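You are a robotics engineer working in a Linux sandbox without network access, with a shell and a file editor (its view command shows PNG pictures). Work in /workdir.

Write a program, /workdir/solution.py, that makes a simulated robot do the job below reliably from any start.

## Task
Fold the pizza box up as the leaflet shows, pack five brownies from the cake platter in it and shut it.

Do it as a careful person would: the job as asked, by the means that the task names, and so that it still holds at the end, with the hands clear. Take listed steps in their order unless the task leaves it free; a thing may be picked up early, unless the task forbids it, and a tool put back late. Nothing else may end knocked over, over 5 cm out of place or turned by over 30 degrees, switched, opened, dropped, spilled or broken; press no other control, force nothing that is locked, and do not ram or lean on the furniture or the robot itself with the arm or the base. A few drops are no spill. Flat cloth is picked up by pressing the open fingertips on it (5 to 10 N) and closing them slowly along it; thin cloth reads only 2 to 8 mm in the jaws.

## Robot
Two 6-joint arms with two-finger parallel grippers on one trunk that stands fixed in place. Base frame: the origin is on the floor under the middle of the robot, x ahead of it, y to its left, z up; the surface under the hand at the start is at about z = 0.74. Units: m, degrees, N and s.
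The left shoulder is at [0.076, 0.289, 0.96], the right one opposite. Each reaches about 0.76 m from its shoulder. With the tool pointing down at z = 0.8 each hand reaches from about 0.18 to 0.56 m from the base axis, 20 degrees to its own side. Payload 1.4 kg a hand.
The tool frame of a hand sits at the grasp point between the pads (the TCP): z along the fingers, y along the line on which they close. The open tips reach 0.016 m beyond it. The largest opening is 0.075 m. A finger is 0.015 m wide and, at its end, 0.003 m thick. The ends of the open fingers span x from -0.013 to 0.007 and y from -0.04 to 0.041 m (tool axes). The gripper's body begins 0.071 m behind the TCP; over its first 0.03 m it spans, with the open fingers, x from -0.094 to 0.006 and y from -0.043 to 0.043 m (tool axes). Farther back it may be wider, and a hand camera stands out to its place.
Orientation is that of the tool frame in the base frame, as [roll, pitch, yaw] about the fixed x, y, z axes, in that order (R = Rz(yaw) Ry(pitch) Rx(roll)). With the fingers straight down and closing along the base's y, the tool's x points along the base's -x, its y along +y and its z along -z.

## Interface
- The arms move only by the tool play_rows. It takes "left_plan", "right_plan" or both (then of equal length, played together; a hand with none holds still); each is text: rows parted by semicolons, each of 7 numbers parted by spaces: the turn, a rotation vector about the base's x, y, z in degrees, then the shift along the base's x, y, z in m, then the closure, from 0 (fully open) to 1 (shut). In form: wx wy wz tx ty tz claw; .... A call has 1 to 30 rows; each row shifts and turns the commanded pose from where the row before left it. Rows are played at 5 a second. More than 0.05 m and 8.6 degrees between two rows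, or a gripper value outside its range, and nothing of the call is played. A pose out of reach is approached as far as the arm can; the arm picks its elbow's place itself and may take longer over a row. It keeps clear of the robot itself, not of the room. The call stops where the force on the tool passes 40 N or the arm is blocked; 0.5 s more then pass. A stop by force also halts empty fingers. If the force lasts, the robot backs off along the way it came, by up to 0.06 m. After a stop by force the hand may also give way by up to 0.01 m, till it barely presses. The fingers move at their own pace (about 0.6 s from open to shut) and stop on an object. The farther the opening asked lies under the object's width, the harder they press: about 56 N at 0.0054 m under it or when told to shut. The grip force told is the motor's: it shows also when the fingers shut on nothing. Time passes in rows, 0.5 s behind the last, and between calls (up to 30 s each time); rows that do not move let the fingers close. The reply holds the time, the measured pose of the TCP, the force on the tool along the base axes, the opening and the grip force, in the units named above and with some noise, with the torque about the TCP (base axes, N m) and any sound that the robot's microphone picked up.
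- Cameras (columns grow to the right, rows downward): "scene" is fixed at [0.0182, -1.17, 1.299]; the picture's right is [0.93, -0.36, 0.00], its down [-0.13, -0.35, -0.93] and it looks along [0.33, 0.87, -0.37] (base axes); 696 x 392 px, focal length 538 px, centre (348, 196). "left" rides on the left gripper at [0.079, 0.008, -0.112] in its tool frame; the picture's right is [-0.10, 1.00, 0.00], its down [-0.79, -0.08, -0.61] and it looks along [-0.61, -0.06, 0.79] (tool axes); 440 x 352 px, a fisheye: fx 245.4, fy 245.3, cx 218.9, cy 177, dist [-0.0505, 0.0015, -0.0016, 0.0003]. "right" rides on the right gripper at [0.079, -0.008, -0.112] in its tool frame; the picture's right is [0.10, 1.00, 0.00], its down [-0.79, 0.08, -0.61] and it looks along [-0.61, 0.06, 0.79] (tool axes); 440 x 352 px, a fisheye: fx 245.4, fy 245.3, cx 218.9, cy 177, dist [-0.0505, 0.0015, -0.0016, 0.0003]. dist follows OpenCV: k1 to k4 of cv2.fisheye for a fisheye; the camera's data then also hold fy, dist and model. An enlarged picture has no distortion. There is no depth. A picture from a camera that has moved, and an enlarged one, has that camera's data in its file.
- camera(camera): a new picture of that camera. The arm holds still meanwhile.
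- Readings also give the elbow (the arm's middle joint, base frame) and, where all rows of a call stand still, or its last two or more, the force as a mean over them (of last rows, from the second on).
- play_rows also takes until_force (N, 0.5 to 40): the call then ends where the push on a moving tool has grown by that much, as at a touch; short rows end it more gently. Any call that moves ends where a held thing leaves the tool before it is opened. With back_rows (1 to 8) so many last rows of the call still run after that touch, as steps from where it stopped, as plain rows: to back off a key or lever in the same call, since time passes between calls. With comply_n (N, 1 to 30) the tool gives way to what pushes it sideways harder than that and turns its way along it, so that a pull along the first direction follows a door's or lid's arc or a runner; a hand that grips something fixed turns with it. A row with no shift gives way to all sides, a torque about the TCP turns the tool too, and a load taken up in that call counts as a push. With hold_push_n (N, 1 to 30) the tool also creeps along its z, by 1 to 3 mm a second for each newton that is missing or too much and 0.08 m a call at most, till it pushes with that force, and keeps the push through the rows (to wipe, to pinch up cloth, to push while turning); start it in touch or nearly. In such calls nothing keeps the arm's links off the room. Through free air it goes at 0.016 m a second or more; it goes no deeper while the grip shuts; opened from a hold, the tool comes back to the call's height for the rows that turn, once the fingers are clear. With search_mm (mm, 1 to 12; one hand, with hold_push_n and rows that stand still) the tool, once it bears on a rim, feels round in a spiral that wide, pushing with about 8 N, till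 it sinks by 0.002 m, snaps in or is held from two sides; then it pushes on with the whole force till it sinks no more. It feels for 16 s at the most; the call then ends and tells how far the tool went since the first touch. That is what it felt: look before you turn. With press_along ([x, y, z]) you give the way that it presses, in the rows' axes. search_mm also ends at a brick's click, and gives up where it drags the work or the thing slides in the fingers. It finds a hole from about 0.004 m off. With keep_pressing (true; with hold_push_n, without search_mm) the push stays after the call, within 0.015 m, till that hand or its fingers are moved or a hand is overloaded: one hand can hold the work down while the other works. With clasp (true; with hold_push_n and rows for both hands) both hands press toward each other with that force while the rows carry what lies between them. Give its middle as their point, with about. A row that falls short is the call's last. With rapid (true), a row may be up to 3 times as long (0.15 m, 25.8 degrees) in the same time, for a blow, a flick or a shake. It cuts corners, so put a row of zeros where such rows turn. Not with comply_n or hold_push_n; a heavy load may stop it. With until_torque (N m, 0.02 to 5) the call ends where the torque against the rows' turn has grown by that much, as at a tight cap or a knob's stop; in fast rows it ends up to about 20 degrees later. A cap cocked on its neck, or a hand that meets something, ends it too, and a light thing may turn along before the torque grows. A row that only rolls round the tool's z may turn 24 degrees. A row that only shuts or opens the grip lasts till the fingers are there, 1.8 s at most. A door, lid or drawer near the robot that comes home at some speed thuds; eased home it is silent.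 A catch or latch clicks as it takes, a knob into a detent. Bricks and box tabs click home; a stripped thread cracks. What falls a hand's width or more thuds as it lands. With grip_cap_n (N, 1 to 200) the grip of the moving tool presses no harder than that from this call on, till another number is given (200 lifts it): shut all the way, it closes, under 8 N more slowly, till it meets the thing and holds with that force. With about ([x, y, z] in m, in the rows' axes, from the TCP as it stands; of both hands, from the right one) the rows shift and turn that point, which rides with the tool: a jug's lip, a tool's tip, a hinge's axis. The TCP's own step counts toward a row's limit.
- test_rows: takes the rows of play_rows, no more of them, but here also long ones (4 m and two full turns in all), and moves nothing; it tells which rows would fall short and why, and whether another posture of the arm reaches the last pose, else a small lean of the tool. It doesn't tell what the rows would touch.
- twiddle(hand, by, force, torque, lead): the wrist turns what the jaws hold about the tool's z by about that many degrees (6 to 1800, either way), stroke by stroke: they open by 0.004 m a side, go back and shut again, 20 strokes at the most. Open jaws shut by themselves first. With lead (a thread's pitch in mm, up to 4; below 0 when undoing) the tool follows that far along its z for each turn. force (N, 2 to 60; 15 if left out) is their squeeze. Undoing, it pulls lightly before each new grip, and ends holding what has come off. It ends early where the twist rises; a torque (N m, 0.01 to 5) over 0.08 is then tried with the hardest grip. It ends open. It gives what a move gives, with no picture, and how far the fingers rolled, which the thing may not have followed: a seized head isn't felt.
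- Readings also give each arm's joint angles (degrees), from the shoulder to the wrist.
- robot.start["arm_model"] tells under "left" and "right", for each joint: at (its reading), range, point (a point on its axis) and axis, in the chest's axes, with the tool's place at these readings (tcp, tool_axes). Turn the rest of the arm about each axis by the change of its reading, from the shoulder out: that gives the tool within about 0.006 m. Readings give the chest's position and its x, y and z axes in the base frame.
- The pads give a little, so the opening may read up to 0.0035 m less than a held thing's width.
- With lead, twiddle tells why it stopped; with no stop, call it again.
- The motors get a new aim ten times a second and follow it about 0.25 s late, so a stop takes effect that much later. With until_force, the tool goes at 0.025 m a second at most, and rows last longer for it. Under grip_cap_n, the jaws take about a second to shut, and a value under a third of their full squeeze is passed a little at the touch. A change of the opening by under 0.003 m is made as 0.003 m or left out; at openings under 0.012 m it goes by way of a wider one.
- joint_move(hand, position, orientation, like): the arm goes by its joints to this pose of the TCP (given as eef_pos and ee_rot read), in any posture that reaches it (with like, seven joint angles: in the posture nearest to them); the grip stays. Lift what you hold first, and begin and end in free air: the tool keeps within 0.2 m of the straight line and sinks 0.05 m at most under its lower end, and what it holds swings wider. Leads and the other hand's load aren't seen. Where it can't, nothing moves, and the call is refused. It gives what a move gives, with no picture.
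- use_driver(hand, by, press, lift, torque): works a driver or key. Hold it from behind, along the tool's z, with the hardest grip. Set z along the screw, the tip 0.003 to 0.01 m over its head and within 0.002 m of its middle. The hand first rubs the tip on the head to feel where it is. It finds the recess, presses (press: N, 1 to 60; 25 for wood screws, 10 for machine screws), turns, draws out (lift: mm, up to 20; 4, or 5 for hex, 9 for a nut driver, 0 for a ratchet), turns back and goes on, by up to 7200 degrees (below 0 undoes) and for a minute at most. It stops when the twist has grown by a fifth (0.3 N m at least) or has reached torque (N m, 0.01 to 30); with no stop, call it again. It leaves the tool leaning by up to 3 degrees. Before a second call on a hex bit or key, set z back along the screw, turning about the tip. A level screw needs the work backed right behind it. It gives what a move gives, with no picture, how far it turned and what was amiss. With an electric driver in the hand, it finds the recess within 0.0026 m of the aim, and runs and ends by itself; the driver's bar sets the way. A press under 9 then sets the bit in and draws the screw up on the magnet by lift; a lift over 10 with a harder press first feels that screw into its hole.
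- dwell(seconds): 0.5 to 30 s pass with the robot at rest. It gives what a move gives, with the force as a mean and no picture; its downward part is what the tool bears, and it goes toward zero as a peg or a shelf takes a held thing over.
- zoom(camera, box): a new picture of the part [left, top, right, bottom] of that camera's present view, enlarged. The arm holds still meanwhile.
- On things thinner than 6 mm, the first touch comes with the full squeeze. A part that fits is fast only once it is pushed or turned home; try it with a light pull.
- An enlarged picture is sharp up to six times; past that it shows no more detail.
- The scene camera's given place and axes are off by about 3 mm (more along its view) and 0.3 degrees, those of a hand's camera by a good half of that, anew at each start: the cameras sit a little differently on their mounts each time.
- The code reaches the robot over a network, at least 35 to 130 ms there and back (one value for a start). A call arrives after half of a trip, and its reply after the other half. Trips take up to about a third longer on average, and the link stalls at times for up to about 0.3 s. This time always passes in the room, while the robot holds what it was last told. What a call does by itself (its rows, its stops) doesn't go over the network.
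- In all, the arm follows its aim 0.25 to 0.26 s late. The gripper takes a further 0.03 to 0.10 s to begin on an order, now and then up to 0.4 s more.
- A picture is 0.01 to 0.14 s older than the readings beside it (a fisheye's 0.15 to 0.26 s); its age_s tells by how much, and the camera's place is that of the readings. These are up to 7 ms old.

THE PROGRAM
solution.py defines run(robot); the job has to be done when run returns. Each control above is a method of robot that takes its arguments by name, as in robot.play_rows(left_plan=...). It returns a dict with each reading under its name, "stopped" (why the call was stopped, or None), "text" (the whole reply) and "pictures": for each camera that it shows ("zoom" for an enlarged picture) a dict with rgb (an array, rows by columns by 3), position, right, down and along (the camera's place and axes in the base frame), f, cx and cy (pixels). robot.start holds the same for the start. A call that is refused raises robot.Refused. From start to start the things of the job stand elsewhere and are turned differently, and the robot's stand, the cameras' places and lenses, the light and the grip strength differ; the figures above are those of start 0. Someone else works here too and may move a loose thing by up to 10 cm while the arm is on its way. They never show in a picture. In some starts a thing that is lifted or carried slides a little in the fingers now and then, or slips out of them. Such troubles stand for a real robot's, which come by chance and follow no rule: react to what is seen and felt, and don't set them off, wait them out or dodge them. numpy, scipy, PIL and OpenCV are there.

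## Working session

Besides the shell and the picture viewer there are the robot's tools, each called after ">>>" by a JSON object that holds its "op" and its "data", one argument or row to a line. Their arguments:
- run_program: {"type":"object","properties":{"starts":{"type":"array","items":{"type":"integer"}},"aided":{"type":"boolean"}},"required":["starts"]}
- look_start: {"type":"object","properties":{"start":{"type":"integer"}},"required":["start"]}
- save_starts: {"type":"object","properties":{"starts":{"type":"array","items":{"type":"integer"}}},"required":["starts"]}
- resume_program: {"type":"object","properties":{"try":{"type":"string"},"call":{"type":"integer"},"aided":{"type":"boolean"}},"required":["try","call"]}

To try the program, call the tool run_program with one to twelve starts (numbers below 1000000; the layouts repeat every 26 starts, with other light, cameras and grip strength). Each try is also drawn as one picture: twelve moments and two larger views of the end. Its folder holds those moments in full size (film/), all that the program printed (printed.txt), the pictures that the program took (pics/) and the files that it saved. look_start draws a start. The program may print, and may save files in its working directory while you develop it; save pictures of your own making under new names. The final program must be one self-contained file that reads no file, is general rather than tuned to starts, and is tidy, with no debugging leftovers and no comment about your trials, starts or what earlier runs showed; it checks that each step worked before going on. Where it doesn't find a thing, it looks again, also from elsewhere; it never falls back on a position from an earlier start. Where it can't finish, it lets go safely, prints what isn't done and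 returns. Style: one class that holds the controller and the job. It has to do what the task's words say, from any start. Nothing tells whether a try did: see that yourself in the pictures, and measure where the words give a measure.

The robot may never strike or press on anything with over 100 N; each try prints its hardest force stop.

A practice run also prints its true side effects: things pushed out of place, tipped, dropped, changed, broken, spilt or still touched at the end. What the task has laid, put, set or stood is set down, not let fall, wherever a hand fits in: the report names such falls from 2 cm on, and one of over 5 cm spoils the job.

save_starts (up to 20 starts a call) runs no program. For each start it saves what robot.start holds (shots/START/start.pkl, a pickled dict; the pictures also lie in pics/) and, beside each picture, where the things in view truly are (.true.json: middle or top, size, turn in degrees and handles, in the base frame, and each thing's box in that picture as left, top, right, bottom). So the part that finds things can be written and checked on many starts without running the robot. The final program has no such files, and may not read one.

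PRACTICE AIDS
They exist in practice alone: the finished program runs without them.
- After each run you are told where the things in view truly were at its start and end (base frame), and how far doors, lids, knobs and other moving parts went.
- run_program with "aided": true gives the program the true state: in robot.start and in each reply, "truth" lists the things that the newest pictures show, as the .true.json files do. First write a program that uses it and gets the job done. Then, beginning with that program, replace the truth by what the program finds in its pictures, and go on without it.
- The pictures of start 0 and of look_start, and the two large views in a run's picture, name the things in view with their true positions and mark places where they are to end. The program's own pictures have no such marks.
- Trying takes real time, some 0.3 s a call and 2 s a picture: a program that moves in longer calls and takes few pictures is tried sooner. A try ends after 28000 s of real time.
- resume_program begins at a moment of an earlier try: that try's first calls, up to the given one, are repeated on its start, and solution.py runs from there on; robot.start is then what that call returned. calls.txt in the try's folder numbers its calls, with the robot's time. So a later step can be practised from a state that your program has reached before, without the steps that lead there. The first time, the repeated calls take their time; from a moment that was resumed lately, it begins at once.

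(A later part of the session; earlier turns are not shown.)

```bash
cd /workdir; ls; wc -l src/*.py dev/*.py; cat /tmp/e.py
```

```text
dev
pics
runs
shots
solution.py
src
start0
  285 src/a_head.py
  222 src/b_see.py
  129 src/c_move.py
  208 src/d_job.py
   20 dev/cal1.py
   27 dev/cal2.py
   14 dev/cal3.py
   25 dev/exp0.py
   29 dev/fake.py
   63 dev/flap.py
   25 dev/kin0.py
   40 dev/lib0.py
  107 dev/lib1.py
  114 dev/lib2.py
   12 dev/mont.py
   11 dev/pinch0.py
    6 dev/show.py
   31 dev/stitch.py
   24 dev/strokes.py
   54 dev/vis0.py
   83 dev/wrap.py
 1529 total
def slow(j,hold,leans,cap,rows=2,press=None):
    j.hold=hold; hand=hold.hand; angle=j.robot.ang[hold.hinge]
    out,rise=hold.radius*cos(angle)+CARD/2*sin(angle),hold.radius*sin(angle); inset=0.069-out; level=-0.5
    j.settle({hand:[j.pinch_way(hold,inset,level,OPEN,lift=rise+l) for l in(0.03,0.012)]},grip_cap_n=200)
    P=j.bearable(hold,0)
    j.move({hand:[j.pinch_way(hold,inset,level,OPEN,lift=l) for l in(0.012,0.008,0.004,0)]+[j.pinch_way(hold,inset,level,OPEN,s*P) for s in(.2,.45,.7,1)]})
    inset=j.pinch_state(hold)[0]
    angles=np.arange(angle,130); spans,rises=inset+hold.radius*cos(angles),hold.radius*sin(angles)
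    chords=np.sqrt(np.maximum(spans**2+rises**2-rise**2,1e-6)); L=np.maximum.accumulate(np.degrees(np.arctan2(rises,spans)-np.arctan2(rise,chords)))
    j.move({hand:[j.pinch_way(hold,inset,level,chords[0],P,squeeze=0.012)]*4},grip_cap_n=cap)
    for lo,hi in zip([0]+leans,leans):
        j.say('want A%.0f w%.1f P%.0f'%(np.interp(hi,L,angles),1e3*np.interp(hi,L,chords),j.bearable(hold,hi)),np.degrees(j.joints[hand]))
        j.move({hand:[j.pinch_way(hold,inset,l,np.interp(l,L,chords),j.bearable(hold,l),squeeze=0.02) for l in np.linspace(lo,hi,rows+1)[1:]]},quick=True)
    inset,lean=j.pinch_state(hold)
    j.settle({hand:[j.pinch_way(hold,inset,lean,(j.width(hand)+OPEN)/2,7),j.pinch_way(hold,inset,lean,OPEN,4),j.pinch_way(hold,inset,lean,OPEN,lift=0.005),j.pinch_way(hold,inset,0.6*lean,OPEN,lift=0.04),j.pinch_way(hold,inset,0,OPEN,lift=0.09)]},0.03,grip_cap_n=200)
    j.expect(hold.hinge,j.robot.ang[hold.hinge],3); j.disturb(); j.look(hand)
def steps(j):
    hold=j.choose_hold('far side',0.07)[1]
    j.glide(hold.hand,j.pinch_way(hold,0.02,0,OPEN,lift=0.09))
    slow(j,hold,[7,14,21,28,35],8 if START==4 else 12)
def run(robot): main(robot,steps,'030')
```

```bash
cd /workdir; cat src/a_head.py
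```

```text
"""Fold a pizza box from its flat blank, pack five brownies in it and shut it.

Frames: "base" is the robot's frame. The "box" frame sits on the table under the middle of the box's floor,
with X across the box (away from the robot), Y toward its front wall and Z up. Lengths are in m, forces in N,
angles in degrees except in the arm's joints and in the estimator's state, which are in radians.
"""
import re
from collections import namedtuple
from itertools import product

import cv2
import numpy as np
from scipy.ndimage import map_coordinates
from scipy.spatial.transform import Rotation

HANDS = ('left', 'right')
OTHER = {'left': 'right', 'right': 'left'}
X, Y, Z = np.eye(3)
TABLE = 0.74
CARD = 0.003
OPEN = 0.075
TIP = np.array([-0.001, 0, 0.016])      # between the fingers' ends, in the tool frame
NONE = np.zeros(3)


# ---------------------------------------------------------------- rotations

def vec(*values):
    return np.array(values, float)


def spin(rotvec):
    """Rotation matrix of a rotation vector in radians."""
    angle = np.linalg.norm(rotvec)
    if angle < 1e-12:
        return np.eye(3)
    x, y, z = np.asarray(rotvec) / angle
    cross = np.array([[0, -z, y], [z, 0, -x], [-y, x, 0]])
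    return np.eye(3) + np.sin(angle) * cross + (1 - np.cos(angle)) * cross @ cross


def turn(axis, degrees):
    return spin(np.radians(degrees) * np.asarray(axis))


def rotvec_of(matrix):
    return Rotation.from_matrix(matrix).as_rotvec()


def cos(degrees):
    return np.cos(np.radians(degrees))


def sin(degrees):
    return np.sin(np.radians(degrees))


def attitude(yaw=0, pitch=0, roll=0):
    """Tool pointing down. At yaw 0 it closes along Y, with its camera toward -X; pitch swings the tips to +X."""
    return turn(Z, yaw) @ turn(Y, -pitch) @ turn(X, roll) @ np.diag([-1.0, 1.0, -1.0])


# ---------------------------------------------------------------- the arms

UPPER_ARM, FOREARM, WRIST, ELBOW_BEND = 0.264, 0.25224, 0.074, np.radians(13.76)
WRIST_TO_TCP = vec(0.044, 0, 0.1663)
JOINT_RANGE = np.radians([[-148, 148], [-88, 118], [2, 175], [-88, 88], [-88, 88], [-118, 118]])
STIFFNESS = vec(80, 80, 80, 10, 10, 10)                    # of the motors, N m / rad
FLEX = 0.07                                                # of the links, as a share of the motors' give
FRICTION_LAG = np.radians([0.2, 0.6, 0.5, 0.3, 0.4, 0.35])
# The robot keeps the commanded hand (these points of it, in the tool frame) away from a ledge of its trunk.
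HULL = np.array([[x, side * y, z] for side in (-1, 1) for x, y, z in (
    (0, 0.04, 0.01), (0.005, 0.06, -0.04), (-0.06, 0.06, -0.07), (0.005, 0.06, -0.07), (-0.094, 0.04, -0.1),
    (0.005, 0.04, -0.11), (0.093, 0.02, -0.112), (0.093, 0.02, -0.14))])
TRUNK_FRONT, TRUNK_LOW, TRUNK_HIGH = 0.167, 0.795, 0.88


def forward(root, q):
    """TCP position and orientation, Jacobian, and the joints' torque from the arm's weight."""
    swing = spin(q[0] * Z)
    outward, across = swing[:, 0], swing[:, 1]
    shoulder = root + 0.02 * outward
    elbow = shoulder + UPPER_ARM * (np.sin(q[1]) * outward + np.cos(q[1]) * Z)
    slope = q[1] + q[2] - ELBOW_BEND
    wrist = elbow + FOREARM * (np.sin(slope) * outward + np.cos(slope) * Z)
    link = swing @ spin((q[1] + q[2] + q[3]) * Y)
    centre = wrist + WRIST * link[:, 2]
    tool = link @ spin(q[4] * X) @ spin(q[5] * Z)
    tcp = centre + tool @ WRIST_TO_TCP
    points = np.array([root, shoulder, elbow, wrist, centre, centre])
    axes = np.array([Z, across, across, across, link[:, 0], tool[:, 2]])
    jacobian = np.r_[np.cross(axes, tcp - points).T, axes.T]
    masses = vec(0, 1.5, 1.0, 0.45, 0.4, 0.8)
    middles = np.array([root, (shoulder + elbow) / 2, (elbow + wrist) / 2, centre, centre, (centre + tcp) / 2])
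    borne = np.cumsum(masses[::-1])[::-1]
    moments = np.cumsum((masses[:, None] * middles)[::-1], 0)[::-1] - borne[:, None] * points
    return tcp, tool, jacobian, (np.cross(moments, -9.8 * Z) * axes).sum(1)


def inverse(root, tcp, tool):
    """Joint angles for a TCP pose, and how many m of reach are to spare."""
    centre = tcp - tool @ WRIST_TO_TCP - root
    swing = np.arctan2(centre[1], centre[0])
    local = spin(-swing * Z) @ tool
    pitch = np.arctan2(local[0, 2], local[2, 2]) % (2 * np.pi)
    out = np.hypot(centre[0], centre[1]) - 0.02 - WRIST * np.sin(pitch)
    up = centre[2] - WRIST * np.cos(pitch)
    bend = np.arccos(np.clip((out ** 2 + up ** 2 - UPPER_ARM ** 2 - FOREARM ** 2) / (2 * UPPER_ARM * FOREARM), -1, 1))
    shoulder = np.arctan2(out, up) - np.arctan2(FOREARM * np.sin(bend), UPPER_ARM + FOREARM * np.cos(bend))
    elbow = bend + ELBOW_BEND
    q = vec(swing, shoulder, elbow, pitch - shoulder - elbow,
            -np.arcsin(np.clip(local[1, 2], -1, 1)), np.arctan2(local[1, 0], local[1, 1]))
    return q, UPPER_ARM + FOREARM - np.hypot(out, up)


# ---------------------------------------------------------------- the blank

Panel = namedtuple('Panel', 'parent hinge outward outline')


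def make_panels():
    """The blank's panels as it lies flat, parents before their children."""
    def both(*half):
        return list(half) + [(-x, y) for x, y in half[::-1]]

    panels = {
        'floor': (None, (0, 0), (0, 1), both((0.0964, 0.1015), (0.0964, -0.1015))),
        'front wall': ('floor', (0, 0.1015), (0, 1), both((0.098, 0.1525), (0.098, 0.1015))),
        'wall top': ('front wall', (0, 0.1525), (0, 1), both((0.094, 0.1593), (0.094, 0.1525))),
        'inner wall': ('wall top', (0, 0.1593), (0, 1), both(
            (0.035, 0.2075), (0.037, 0.2105), (0.07, 0.2105), (0.072, 0.2075), (0.094, 0.2075), (0.094, 0.1593))),
        'back wall': ('floor', (0, -0.1015), (0, -1), both((0.097, -0.1015), (0.097, -0.1525))),
        'lid': ('back wall', (0, -0.1525), (0, -1), both((0.0935, -0.1525), (0.0935, -0.3457))),
        'flap': ('lid', (0, -0.3457), (0, -1), both((0.088, -0.3457), (0.076, -0.3887))),
    }
    for side, k in (('far', 1), ('near', -1)):
        for name, parent, hinge, outward, outline in (
                ('side', 'floor', (0.0964, 0), (1, 0),
                 [(0.0964, 0.099), (0.148, 0.099), (0.148, -0.099), (0.0964, -0.099)]),
                ('front ear', side + ' side', (0.123, 0.098), (0, 1),
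                 [(0.0995, 0.098), (0.0995, 0.1597), (0.136, 0.1597), (0.146, 0.14), (0.146, 0.098)]),
                ('back ear', side + ' side', (0.123, -0.098), (0, -1),
                 [(0.0995, -0.098), (0.0995, -0.157), (0.136, -0.157), (0.146, -0.137), (0.146, -0.098)]),
                ('wing', 'lid', (0.092, -0.265), (1, 0),
                 [(0.092, -0.159), (0.101, -0.1605), (0.109, -0.1655), (0.118, -0.1745), (0.1275, -0.1885),
                  (0.1355, -0.205), (0.1355, -0.322), (0.092, -0.34)])):
            panels[side + ' ' + name] = (parent, (k * hinge[0], hinge[1]), (k * outward[0], outward[1]),
                                         [(k * x, y) for x, y in outline])
    return {name: Panel(parent, vec(*hinge, 0), vec(*outward, 0), np.c_[outline, np.zeros(len(outline))])
            for name, (parent, hinge, outward, outline) in panels.items()}


def make_rim(spacing=0.005):
    """Points along all the panels' edges: panel number, place, direction along and out of the edge."""
    rim = []
    for number, panel in enumerate(PANELS.values()):
        corners = panel.outline
        sense = np.sign(np.cross(corners, np.roll(corners, -1, 0)).sum())
        for a, b in zip(corners, np.roll(corners, -1, 0)):
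            length = np.linalg.norm(b - a)
            count, along = int(length / spacing), (b - a) / length
            rim += [(number, a + (b - a) * (i + 0.5) / count, along, sense * np.cross(along, Z)) for i in range(count)]
    return [np.array(column) for column in zip(*rim)]


def make_stencils():
    """Each panel's shape on a grid of 1 mm, with the flat blank's origin at (400, 400)."""
    stencils = np.zeros((len(PANELS), 800, 800), np.uint8)
    for stencil, panel in zip(stencils, PANELS.values()):
        cv2.fillPoly(stencil, [np.round(panel.outline[:, :2] * 1000 + 400).astype(np.int32)], 1)
    return stencils.astype(bool)


def hangs_on(name, hinge):
    return name is not None and (name == hinge or hangs_on(PANELS[name].parent, hinge))


PANELS = make_panels()
NAMES = list(PANELS)
HINGES = NAMES[1:]
MOVED_BY = np.array([[hangs_on(name, hinge) for hinge in HINGES] for name in NAMES])
RIM_PANEL, RIM_POINT, RIM_ALONG, RIM_OUT = make_rim()
STENCILS = make_stencils()


def fold_blank(angles):
    """Rotation and shift that take each panel from the flat blank into the box frame, for hinge angles in rad."""
    turns, shifts = [np.eye(3)], [CARD / 2 * Z]
    for name, angle in zip(HINGES, angles):
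        panel = PANELS[name]
        parent = NAMES.index(panel.parent)
        local = spin(angle * np.cross(panel.outward, Z))
        turns.append(turns[parent] @ local)
        shifts.append(shifts[parent] + turns[parent] @ (panel.hinge - local @ panel.hinge))
    return np.array(turns), np.array(shifts)


def cast(shape, origin, rays):
    """How far along each ray the first panel is met, in units of the ray's length; inf where there is none."""
    nearest = np.full(len(rays), np.inf)
    for stencil, rotation, shift in zip(STENCILS, *shape):
        start, way = (origin - shift) @ rotation, rays @ rotation
        reach = -start[2] / np.where(np.abs(way[:, 2]) < 1e-9, 1e-9, way[:, 2])
        cell = np.clip((start[:2] + reach[:, None] * way[:, :2]) * 1000 + 400.5, 0, 799).astype(int)
        nearest = np.where(stencil[cell[:, 1], cell[:, 0]] & (reach > 0), np.minimum(nearest, reach), nearest)
    return nearest


def outline_from(shape, eye):
    """The edge points that are seen from eye: panel number, place, direction along the edge, and whether the
    surroundings rather than more card lie behind them."""
    turns, shifts = shape[0][RIM_PANEL], shape[1][RIM_PANEL]
    point, along, out = (np.einsum('nij,nj->ni', turns, v) for v in (RIM_POINT, RIM_ALONG, RIM_OUT))
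    point, normal = point + shifts, turns[:, :, 2]
    aside = np.cross(along, point - eye)
    aside *= (np.where((aside * out).sum(1) < 0, -1, 1) / np.linalg.norm(aside, axis=1))[:, None]
    distance = np.linalg.norm(point - eye, axis=1)
    margin = (0.001 + distance * 0.012)[:, None] * aside
    outside, inside = (cast(shape, eye, point + k * margin - eye) for k in (1, -1))
    gap = 0.012 / distance
    seen = (outside > 1 + gap) & (inside > 1 - gap) & np.isfinite(inside)
    point = point + CARD / 2 * np.sign((aside * normal).sum(1))[:, None] * normal
    return RIM_PANEL[seen], point[seen], aside[seen], along[seen], np.isinf(outside[seen])


# ---------------------------------------------------------------- pictures

def project(picture, points):
    """Pixels of points that are given in the axes of a fisheye camera."""
    radius = np.hypot(points[..., 0], points[..., 1]) + 1e-12
    angle = np.arctan2(radius, points[..., 2])
    scale = angle * np.polyval([*picture['dist'][::-1], 1], angle ** 2) / radius
    return np.stack([picture['f'] * points[..., 0] * scale + picture['cx'],
                     picture['fy'] * points[..., 1] * scale + picture['cy']], -1)


def sample(image, pixels):
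    return map_coordinates(image, [pixels[..., 1], pixels[..., 0]], order=1, cval=0)


def colour_planes(rgb):
    """Red minus blue, the same as a share of both, and brightness."""
    smooth = cv2.GaussianBlur(rgb.astype(np.float32), (0, 0), 0.7)
    red, blue = smooth[..., 0], smooth[..., 2]
    return red - blue, (red - blue) / (red + blue + 8), smooth.max(2)


def find_edges(planes, pixels, normals, reach):
    """Look along each normal for the step from card to its surroundings: offset, found, and open to view."""
    steps = np.arange(-reach - 3, reach + 3.01, 0.5)
    lines = pixels[:, None] + steps[:, None] * normals[:, None]
    tint, warmth, light = (sample(plane, lines) for plane in planes)
    drop = tint[:, 4:-8] - tint[:, 8:-4]
    valid = (warmth[:, :-12] > 0.14) & (warmth[:, 12:] < 0.12) & (light[:, 12:] > DARK)
    best = (drop * valid * (1 - 0.3 * np.abs(steps[6:-6]) / reach)).argmax(1)
    rows, inner = np.arange(len(best)), np.clip(best, 1, drop.shape[1] - 2)
    before, peak, after = (drop[rows, inner + k] for k in (-1, 0, 1))
    offset = steps[inner + 6] + 0.5 * np.clip(0.5 * (before - after) / np.minimum(before - 2 * peak + after, -1e-3), -1, 1)
    middle = len(steps) // 2
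    clear = (light[:, middle + 6] > DARK) & ((light[:, middle - 6] > DARK) | (warmth[:, middle - 6] > 0.14))
    return offset, valid[rows, inner] & (peak > 10) & (best == inner), clear


def find_fingertip(planes, pixel):
    """Apex of the dark finger that ends near pixel, or None unless it stands out against card all round."""
    left, top = np.round(pixel).astype(int) - 14
    _, warmth, light = (cv2.resize(plane[top:top + 28, left:left + 28], None, fx=4, fy=4) for plane in planes)
    ground, finger = np.median(light[:16]), np.percentile(light[-16:], 10)
    dark = light < (ground + finger) / 2
    if ground < finger + 60 or dark[:16].any() or np.mean(warmth[~dark] > 0.14) < 0.93:
        return None
    labels = cv2.connectedComponents(dark.astype(np.uint8))[1]
    rows, columns = np.nonzero(labels == np.bincount(labels[dark]).argmax())
    return vec(left + (columns[rows < rows.min() + 4].mean() + 0.5) / 4 - 0.5, top + rows.min() / 4 - 0.5)


DARK = 75

# The estimator's state. Per arm: joint offsets, sag per N m, shift of its root, shift and turn of its camera.
ARM = {'left': slice(0, 21), 'right': slice(21, 42)}
ARM_SPREAD = np.r_[np.radians([2, 2, 2, 4, 3, 3]), 0, 0.002, 0.002, 0.008, 0.008, 0.004, [0.006] * 3, [0.002] * 3, [0.004] * 3]
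BOX = slice(42, 45)                 # x, y and yaw of the box frame
FOLDS = slice(45, 59)               # the hinges' angles
WOBBLE = slice(59, 65)              # what the arm's model misses in a single picture
WOBBLE_SPREAD = np.r_[[0.001] * 3, [0.004] * 3]
```

```bash
cd /workdir; cat src/b_see.py src/c_move.py
```

```text
class GiveUp(Exception):
    """The job cannot be carried on."""


Way = namedtuple('Way', 'tcp tool width wrench')                # a waypoint: true pose, opening, push on the world
Hold = namedtuple('Hold', 'hand hinge origin outward radius tool inner heel')    # how a hand straddles a crease


class PizzaBoxJob:
    """Estimates where the box and the hands truly are, moves the soft arms, and does the job."""

    def __init__(self, robot):
        self.robot, self.reading = robot, robot.start
        self.root = {hand: vec(0.06, y, 0) + robot.start['chest position'] for hand, y in zip(HANDS, (0.3, -0.3))}
        self.state = np.zeros(WOBBLE.stop)
        self.state[BOX] = 0.4, 0, 0
        self.spread = np.diag(np.r_[ARM_SPREAD, ARM_SPREAD, 0.2, 0.2, 0.5, [0.003] * len(HINGES), WOBBLE_SPREAD] ** 2)
        self.sighted = set()
        self.lag = {hand: np.zeros(6) for hand in HANDS}
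        self.aim, self.command, self.joints = {}, {}, {}
        for hand in HANDS:
            self.rebase(hand, self.width(hand))

    # ------------------------------------------------------------ where things are

    def width(self, hand):
        return self.reading[hand + '_grip_width']

    def read_pose(self, hand):
        return (np.array(self.reading[hand + '_eef_pos']),
                Rotation.from_euler('xyz', self.reading[hand + '_ee_rot'], degrees=True).as_matrix())

    def true_pose(self, hand, state=None, loaded=False):
        """The TCP's pose in the base frame, with the arm's errors taken out of the reading."""
        errors = (self.state if state is None else state)[ARM[hand]]
        q = inverse(self.root[hand], *self.read_pose(hand))[0]
        jacobian, weight = forward(self.root[hand], q)[2:]
        q = q + errors[:6] + errors[6:12] * weight
        if loaded:
            q = q + FLEX * jacobian.T @ np.r_[self.reading[hand + '_contact_force'], self.reading[hand + '_ft_torque']] / STIFFNESS
        return forward(self.root[hand] + errors[12:15], q)[:2]

    def box_frame(self, state=None):
        x, y, yaw = (self.state if state is None else state)[BOX]
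        return vec(x, y, TABLE), spin(yaw * Z)

    def in_box(self, hand, tip):
        """Where a point of the tool is in the box frame, and the tool's orientation there."""
        tcp, tool = self.true_pose(hand, loaded=True)
        origin, axes = self.box_frame()
        return (tcp + tool @ tip - origin) @ axes, axes.T @ tool

    def angle(self, hinge):
        return np.degrees(self.state[FOLDS][HINGES.index(hinge)])

    def doubt(self, hinge):
        index = FOLDS.start + HINGES.index(hinge)
        return np.degrees(np.sqrt(self.spread[index, index]))

    def reset(self, index, value, spread):
        """Put a fresh guess in the place of a part of the state."""
        index = np.atleast_1d(np.arange(len(self.state))[index])
        self.state[index] = value
        self.spread[index, :] = self.spread[:, index] = 0
        self.spread[index, index] = np.square(spread)

    def expect(self, hinge, degrees, spread):
        self.reset(FOLDS.start + HINGES.index(hinge), np.radians(degrees), np.radians(spread))

    def disturb(self, shift=0.006, degrees=2):
        """The box has been touched and may have slid by about so much."""
        self.spread[BOX, BOX] += np.diag(vec(shift, shift, np.radians(degrees)) ** 2)

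    def mount(self, hand, picture, state):
        """The camera's place and axes in the tool frame."""
        tcp, tool = self.read_pose(hand)
        errors = state[ARM[hand]]
        axes = tool.T @ np.stack([picture['right'], picture['down'], picture['along']], 1)
        return (picture['position'] - tcp) @ tool + errors[15:18], spin(errors[18:21]) @ axes

    def eye(self, hand, picture, state):
        """The camera's place and axes in the base frame."""
        tcp, tool = self.true_pose(hand, state, loaded=np.any(self.aim[hand].wrench))
        place, axes = self.mount(hand, picture, state)
        return tcp + tool @ place + state[WOBBLE][:3], spin(state[WOBBLE][3:]) @ tool @ axes

    def eye_in_box(self, hand, picture, state):
        place, axes = self.eye(hand, picture, state)
        origin, box = self.box_frame(state)
        return (place - origin) @ box, box.T @ axes

    def slopes(self, function, state, hand):
        """Derivatives of a function of the state, by the entries that bear on this hand's camera."""
        value = function(state)
        result = np.zeros((len(value), len(state)))
        for index in np.r_[ARM[hand], BOX, WOBBLE]:
            nudged = state.copy()
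            nudged[index] += 1e-5
            result[:, index] = (function(nudged) - value) / 1e-5
        return result

    def solve(self, state, slopes, misses, weights):
        """One step of the iterated Kalman filter: the state and spread that explain the misses at state."""
        information = slopes.T @ (slopes * weights[:, None])
        spread = np.linalg.solve(np.eye(len(state)) + self.spread @ information, self.spread)
        step = spread @ (slopes.T @ (weights * (misses + slopes @ (state - self.state))))
        return self.state + step, (spread + spread.T) / 2

    def learn_fingertips(self, hand, picture):
        """Calibrate the camera's mount on the two fingertips, if both are seen against the card."""
        tips = np.array([[0.0058, side * (self.width(hand) / 2 + 0.002), 0.0148] for side in (-1, 1)])

        def pixels(state):
            place, axes = self.mount(hand, picture, state)
            return project(picture, (tips - place) @ axes).ravel()

        planes = colour_planes(picture['rgb'])
        found = [find_fingertip(planes, pixel) for pixel in pixels(self.state).reshape(2, 2)]
        if all(pixel is not None for pixel in found):
            misses = np.ravel(found) - pixels(self.state)
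            if np.abs(misses).max() < 11:
                self.state, self.spread = self.solve(self.state, self.slopes(pixels, self.state, hand), misses,
                                                     1 / vec(2, 1, 2, 1) ** 2)

    def fit(self, hand, picture, state, reaches):
        """Fit the box's outline to a picture, from a first guess: state, spread, share and count of matches."""
        planes = colour_planes(picture['rgb'])
        spread = self.spread
        for reach in reaches:
            place, axes = self.eye_in_box(hand, picture, state)
            shape = fold_blank(state[FOLDS])
            panel, point, aside, along, bare = outline_from(shape, place)
            panel, point, aside, along = panel[bare], point[bare], aside[bare], along[bare]
            pixel = project(picture, (point - place) @ axes)
            gradient = np.stack([project(picture, (point + 1e-5 * e - place) @ axes) - pixel for e in np.eye(3)], -1) / 1e-5
            normal = np.einsum('nij,nj->ni', gradient, along)[:, ::-1] * [-1, 1]
            normal *= (np.sign(np.einsum('ni,nij,nj->n', normal, gradient, aside)) / np.linalg.norm(normal, axis=1))[:, None]
            offset, found, clear = find_edges(planes, pixel, normal, reach)
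            if found.sum() < 12:
                return state, spread, 0, 0
            pull = np.einsum('ni,nij->nj', normal, gradient)[found]
            panel, point, offset = panel[found], point[found], offset[found]

            def pose(trial):
                moved, turned = self.eye_in_box(hand, picture, trial)
                return np.r_[moved, rotvec_of(turned @ axes.T)]

            slopes = -np.c_[pull, np.cross(point - place, pull)] @ self.slopes(pose, state, hand)
            for number, hinge in enumerate(HINGES):
                rotation, shift = shape[0][number + 1], shape[1][number + 1]
                swing = np.cross(rotation @ np.cross(PANELS[hinge].outward, Z), point - rotation @ PANELS[hinge].hinge - shift)
                slopes[:, FOLDS.start + number] = (pull * swing).sum(1) * MOVED_BY[panel, number]
            better = state
            for _ in range(3):
                left = offset - slopes @ (better - state)
                weights = 1 / (1 + (left / (reach / 4)) ** 2) / max(1.2, reach / 2) ** 2
                better, spread = self.solve(state, slopes, offset, weights)
            state = better
        matches = np.sum(np.abs(left) < 1.5)
        return state, spread, matches / max(np.sum(clear | found), 1), matches

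    def from_above(self, hand, picture, height, corner, size, pitch):
        """The picture as laid on a level plane: rows run along the base's x and columns along its y."""
        place, axes = self.eye(hand, picture, self.state)
        rows, columns = np.indices(size)
        points = np.stack([corner[0] + rows * pitch, corner[1] + columns * pitch, np.full(size, TABLE + height)], -1)
        pixels = project(picture, (points - place) @ axes).astype(np.float32)
        return cv2.remap(picture['rgb'], pixels[..., 0], pixels[..., 1], cv2.INTER_LINEAR)

    def search(self, hand, picture):
        """Guesses of the state, with the box wherever on the table its shape matches the picture best."""
        pitch, corner, half = 0.005, vec(-0.3, -0.85), 90
        _, warmth, light = colour_planes(self.from_above(hand, picture, CARD, corner, (280, 340), pitch))
        evidence = np.where(warmth > 0.13, 1, np.where(light > DARK, -1, 0)).astype(np.float32)
        eye = self.eye_in_box(hand, picture, self.state)[0]
        grid = np.stack([*(np.indices((2 * half + 1,) * 2) - half) * pitch, np.zeros((2 * half + 1,) * 2)], -1)
        shadow = np.isfinite(cast(fold_blank(self.state[FOLDS]), eye, grid.reshape(-1, 3) - eye))
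        shadow = shadow.reshape(grid.shape[:2]).astype(np.float32)
        template = 2 * shadow - cv2.dilate(shadow, np.ones((9, 9)))
        guesses = []
        for yaw in range(-60, 61, 4):
            turned = cv2.warpAffine(template, cv2.getRotationMatrix2D((half, half), yaw, 1), template.shape)
            _, score, _, (column, row) = cv2.minMaxLoc(cv2.matchTemplate(evidence, turned, cv2.TM_CCORR))
            guesses.append((score, *(corner + (vec(row, column) + half) * pitch), np.radians(yaw)))
        return max(guesses)[1:]

    def scan(self, hand, picture, state, hinge):
        """The state with this hinge at the angle whose silhouette agrees best with the picture."""
        _, warmth, light = colour_planes(picture['rgb'])
        place, axes = self.eye_in_box(hand, picture, state)
        index, moved = FOLDS.start + HINGES.index(hinge), MOVED_BY[RIM_PANEL, HINGES.index(hinge)]
        trials = np.repeat(state[None], 41, 0)
        trials[:, index] = np.maximum(self.state[index] + np.radians(self.doubt(hinge)) * np.linspace(-3, 3, 41), 0)
        shapes = [fold_blank(trial[FOLDS]) for trial in trials]
        owner, inset = RIM_PANEL[moved][::2], (RIM_POINT - 0.002 * RIM_OUT)[moved][::2]
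        rays = np.concatenate([np.einsum('nij,nj->ni', turns[owner], inset) + shifts[owner] for turns, shifts in shapes]) - place
        pixels = project(picture, rays @ axes)
        evidence = np.where(sample(warmth, pixels) > 0.13, 1, np.where(sample(light, pixels) > DARK, -1, 0))
        scores = vec(*(evidence @ np.isfinite(cast(shape, place, rays)) for shape in shapes))
        return trials[np.argmax(scores - np.linspace(-3, 3, 41) ** 2)]

    def observe(self, hand, picture):
        """Update the estimate from a picture. Tells whether the box was found in it."""
        self.reset(WOBBLE, 0, WOBBLE_SPREAD)
        kept = self.state.copy(), self.spread.copy()
        for anew in (True,) if hand not in self.sighted else (False, True):
            if anew:
                self.reset(BOX, self.search(hand, picture), vec(0.03, 0.03, 0.1))
            state = self.fit(hand, picture, self.state.copy(), (28, 20, 12, 7) if anew else (14, 8, 5))[0]
            for hinge in HINGES:
                if self.doubt(hinge) > 5:
                    state = self.scan(hand, picture, state, hinge)
            state, spread, share, matches = self.fit(hand, picture, state, (7, 4, 3, 3))
            self.match = share, matches, anew
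            if share > 0.6 and matches > 40:
                self.state, self.spread = state, spread
                self.sighted.add(hand)
                return True
        self.state, self.spread = kept
        return False

    def snap(self, hand):
        return self.robot.camera(camera=hand)['pictures'][hand]

    def look(self, hand):
        """Find the box from where the hand is, or else from farther off."""
        side = 1 if hand == 'left' else -1
        for view in (None, (0.3, 0.1 * side, 0), (0.3, 0.25 * side, -40 * side), (0.3, -0.05 * side, -20 * side)):
            if view:
                self.glide(hand, Way(vec(*view[:2], TABLE + 0.26), attitude(view[2], -15), self.aim[hand].width, np.zeros(6)))
            picture = self.snap(hand)
            if self.observe(hand, picture):
                return picture
        raise GiveUp('the box is not to be seen')

    # ------------------------------------------------------------ moving the arms

    def way(self, point, tool, width, tip=TIP, force=NONE, at=None):
        """A waypoint, given in the box frame: the tool's point tip is there, and pushes with force (or at does)."""
        origin, axes = self.box_frame()
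        tool, force = axes @ tool, axes @ force
        return Way(origin + axes @ point - tool @ tip, tool, width,
                   np.r_[force, np.cross(tool @ (tip if at is None else at), force)])

    def motor_angles(self, hand, way):
        """The joints' readings at a waypoint, how far the command must lie beyond them, and the reach to spare."""
        errors = self.state[ARM[hand]]
        q, spare = inverse(self.root[hand] + errors[12:15], way.tcp, way.tool)
        jacobian, weight = forward(self.root[hand], q)[2:]
        give = jacobian.T @ way.wrench / STIFFNESS
        return q - errors[:6] - errors[6:12] * weight + FLEX * give, give, spare

    def margin(self, hand, ways):
        """How far these waypoints stay within the arm's limits, in degrees of its joints or mm of its reach."""
        margins = []
        for way in ways:
            q, give, spare = self.motor_angles(hand, way)
            tcp, tool = forward(self.root[hand], q + give)[:2]
            hull = tcp + HULL @ tool.T
            trunk = np.maximum(hull[:, 0] - TRUNK_FRONT, np.maximum(TRUNK_LOW - hull[:, 2], hull[:, 2] - TRUNK_HIGH))
            margins += [spare * 1000 - 4, np.degrees(min(q[2], q[2] + give[2]) - ELBOW_BEND) - 8, trunk.min() * 1000]
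            margins += [np.degrees(min((a - JOINT_RANGE[:, 0]).min(), (JOINT_RANGE[:, 1] - a).min())) for a in (q, q + give)]
            if min(margins) < -10:
                break
        return min(margins)

    def rebase(self, hand, width, stopped=False):
        """Take the arm's present pose as the start of its next move."""
        q = inverse(self.root[hand], *self.read_pose(hand))[0]
        beyond = self.lag[hand]
        if stopped:
            felt = np.r_[self.reading[hand + '_contact_force'], self.reading[hand + '_ft_torque']]
            beyond = -forward(self.root[hand], q)[2].T @ felt / STIFFNESS
        self.joints[hand], self.command[hand] = q, forward(self.root[hand], q + beyond)[:2]
        self.aim[hand] = Way(*self.true_pose(hand), width, np.zeros(6))

    def rows(self, hand, ways, step, by_joints, quick):
        """Rows through the waypoints, which allow for the give and the friction of the joints."""
        rows, root = [], self.root[hand]
        for way in ways:
            start = self.aim[hand]
            first, last = (sum(self.motor_angles(hand, end)[:2]) for end in (start, way))
            (from_tcp, from_tool), (to_tcp, to_tool) = forward(root, first)[:2], forward(root, last)[:2]
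            swing = np.abs(last - first).max() if by_joints else np.linalg.norm(rotvec_of(to_tool @ from_tool.T))
            count = int(max(np.linalg.norm(to_tcp - from_tcp) / step, swing / (0.23 if by_joints else 0.115))) + 1
            count = 1 if quick else count
            for share in np.arange(1, count + 1) / count:
                tcp, width, wrench = (start[k] + share * (way[k] - start[k]) for k in (0, 2, 3))
                if by_joints:
                    q, give = first + (last - first) * (1 - np.cos(np.pi * share) + 2 * share) / 4, 0
                else:
                    tool = spin(share * rotvec_of(way.tool @ start.tool.T)) @ start.tool
                    q, give, _ = self.motor_angles(hand, Way(tcp, tool, width, wrench))
                self.lag[hand] = np.clip(self.lag[hand] + 3 * (q - self.joints[hand]), -FRICTION_LAG, FRICTION_LAG)
                tcp, tool = forward(root, q + give + self.lag[hand])[:2]
                shift, rotation = tcp - self.command[hand][0], np.degrees(rotvec_of(tool @ self.command[hand][1].T))
                parts = int(max(np.linalg.norm(shift) / 0.049, np.linalg.norm(rotation) / 8.5) / (3 if by_joints or quick else 1)) + 1
                rows += [np.r_[rotation / parts, shift / parts, np.clip(1 - width / OPEN, 0, 1)]] * parts
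                self.joints[hand], self.command[hand] = q, (tcp, tool)
            self.aim[hand] = way
        return rows

    def move(self, plans, step=0.035, still=0, by_joints=False, quick=False, **options):
        """Play each hand's waypoints. Tells whether they were played to their end."""
        rows = {hand: self.rows(hand, ways, step, by_joints, quick) for hand, ways in plans.items()}
        count = max(map(len, rows.values())) + still
        for plan in rows.values():
            plan += [np.r_[np.zeros(6), plan[-1][6]]] * (count - len(plan))
        if by_joints or quick:
            options['rapid'] = True
        for first in range(0, count, 30):
            texts = {hand + '_plan': ';'.join(' '.join('%.5f' % value for value in row) for row in plan[first:first + 30])
                     for hand, plan in rows.items()}
            self.reading = self.robot.play_rows(**texts, **options)
            if self.reading['stopped'] or 'out of reach' in self.reading['text']:
                for hand in plans:
                    self.rebase(hand, self.aim[hand].width, stopped=True)
                return False
        return True

    def settle(self, plans, tolerance=0.002, weights=1, **options):
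        """Move through free air, and correct the last pose till it is met. Tells whether it nearly is."""
        self.move(plans, still=1, **options)
        for attempt in range(3):
            for hand, ways in plans.items():
                self.rebase(hand, ways[-1].width)
            miss = max(np.linalg.norm((self.aim[hand].tcp - ways[-1].tcp) * weights) for hand, ways in plans.items())
            if miss < tolerance or attempt == 2:
                return miss < max(tolerance, 0.005)
            self.move({hand: ways[-1:] for hand, ways in plans.items()}, still=1)

    def ceiling(self):
        """The height above which a fingertip passes over the box."""
        return TABLE + 0.045 + self.rim()[:, 2].max()

    def glide(self, hand, way, tolerance=0.02, **others):
        """Travel to a waypoint in free air, over the top of the box; other hands may travel along."""
        plans = {}
        for name, end in {hand: way, **others}.items():
            height = max(self.ceiling(), TABLE + 0.075)
            over = [each._replace(tcp=vec(*each.tcp[:2], height), wrench=np.zeros(6))
                    for each in (self.aim[name], end) if each.tcp[2] < height - 0.01]
            plans[name] = over + [end]
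        return self.settle(plans, tolerance, step=0.06, by_joints=True)

    def park(self, hand):
        spot = Way(vec(0.3, 0.45 if hand == 'left' else -0.45, TABLE + 0.24), attitude(), OPEN, np.zeros(6))
        if np.linalg.norm(self.aim[hand].tcp - spot.tcp) > 0.03:
            self.glide(hand, spot)
```

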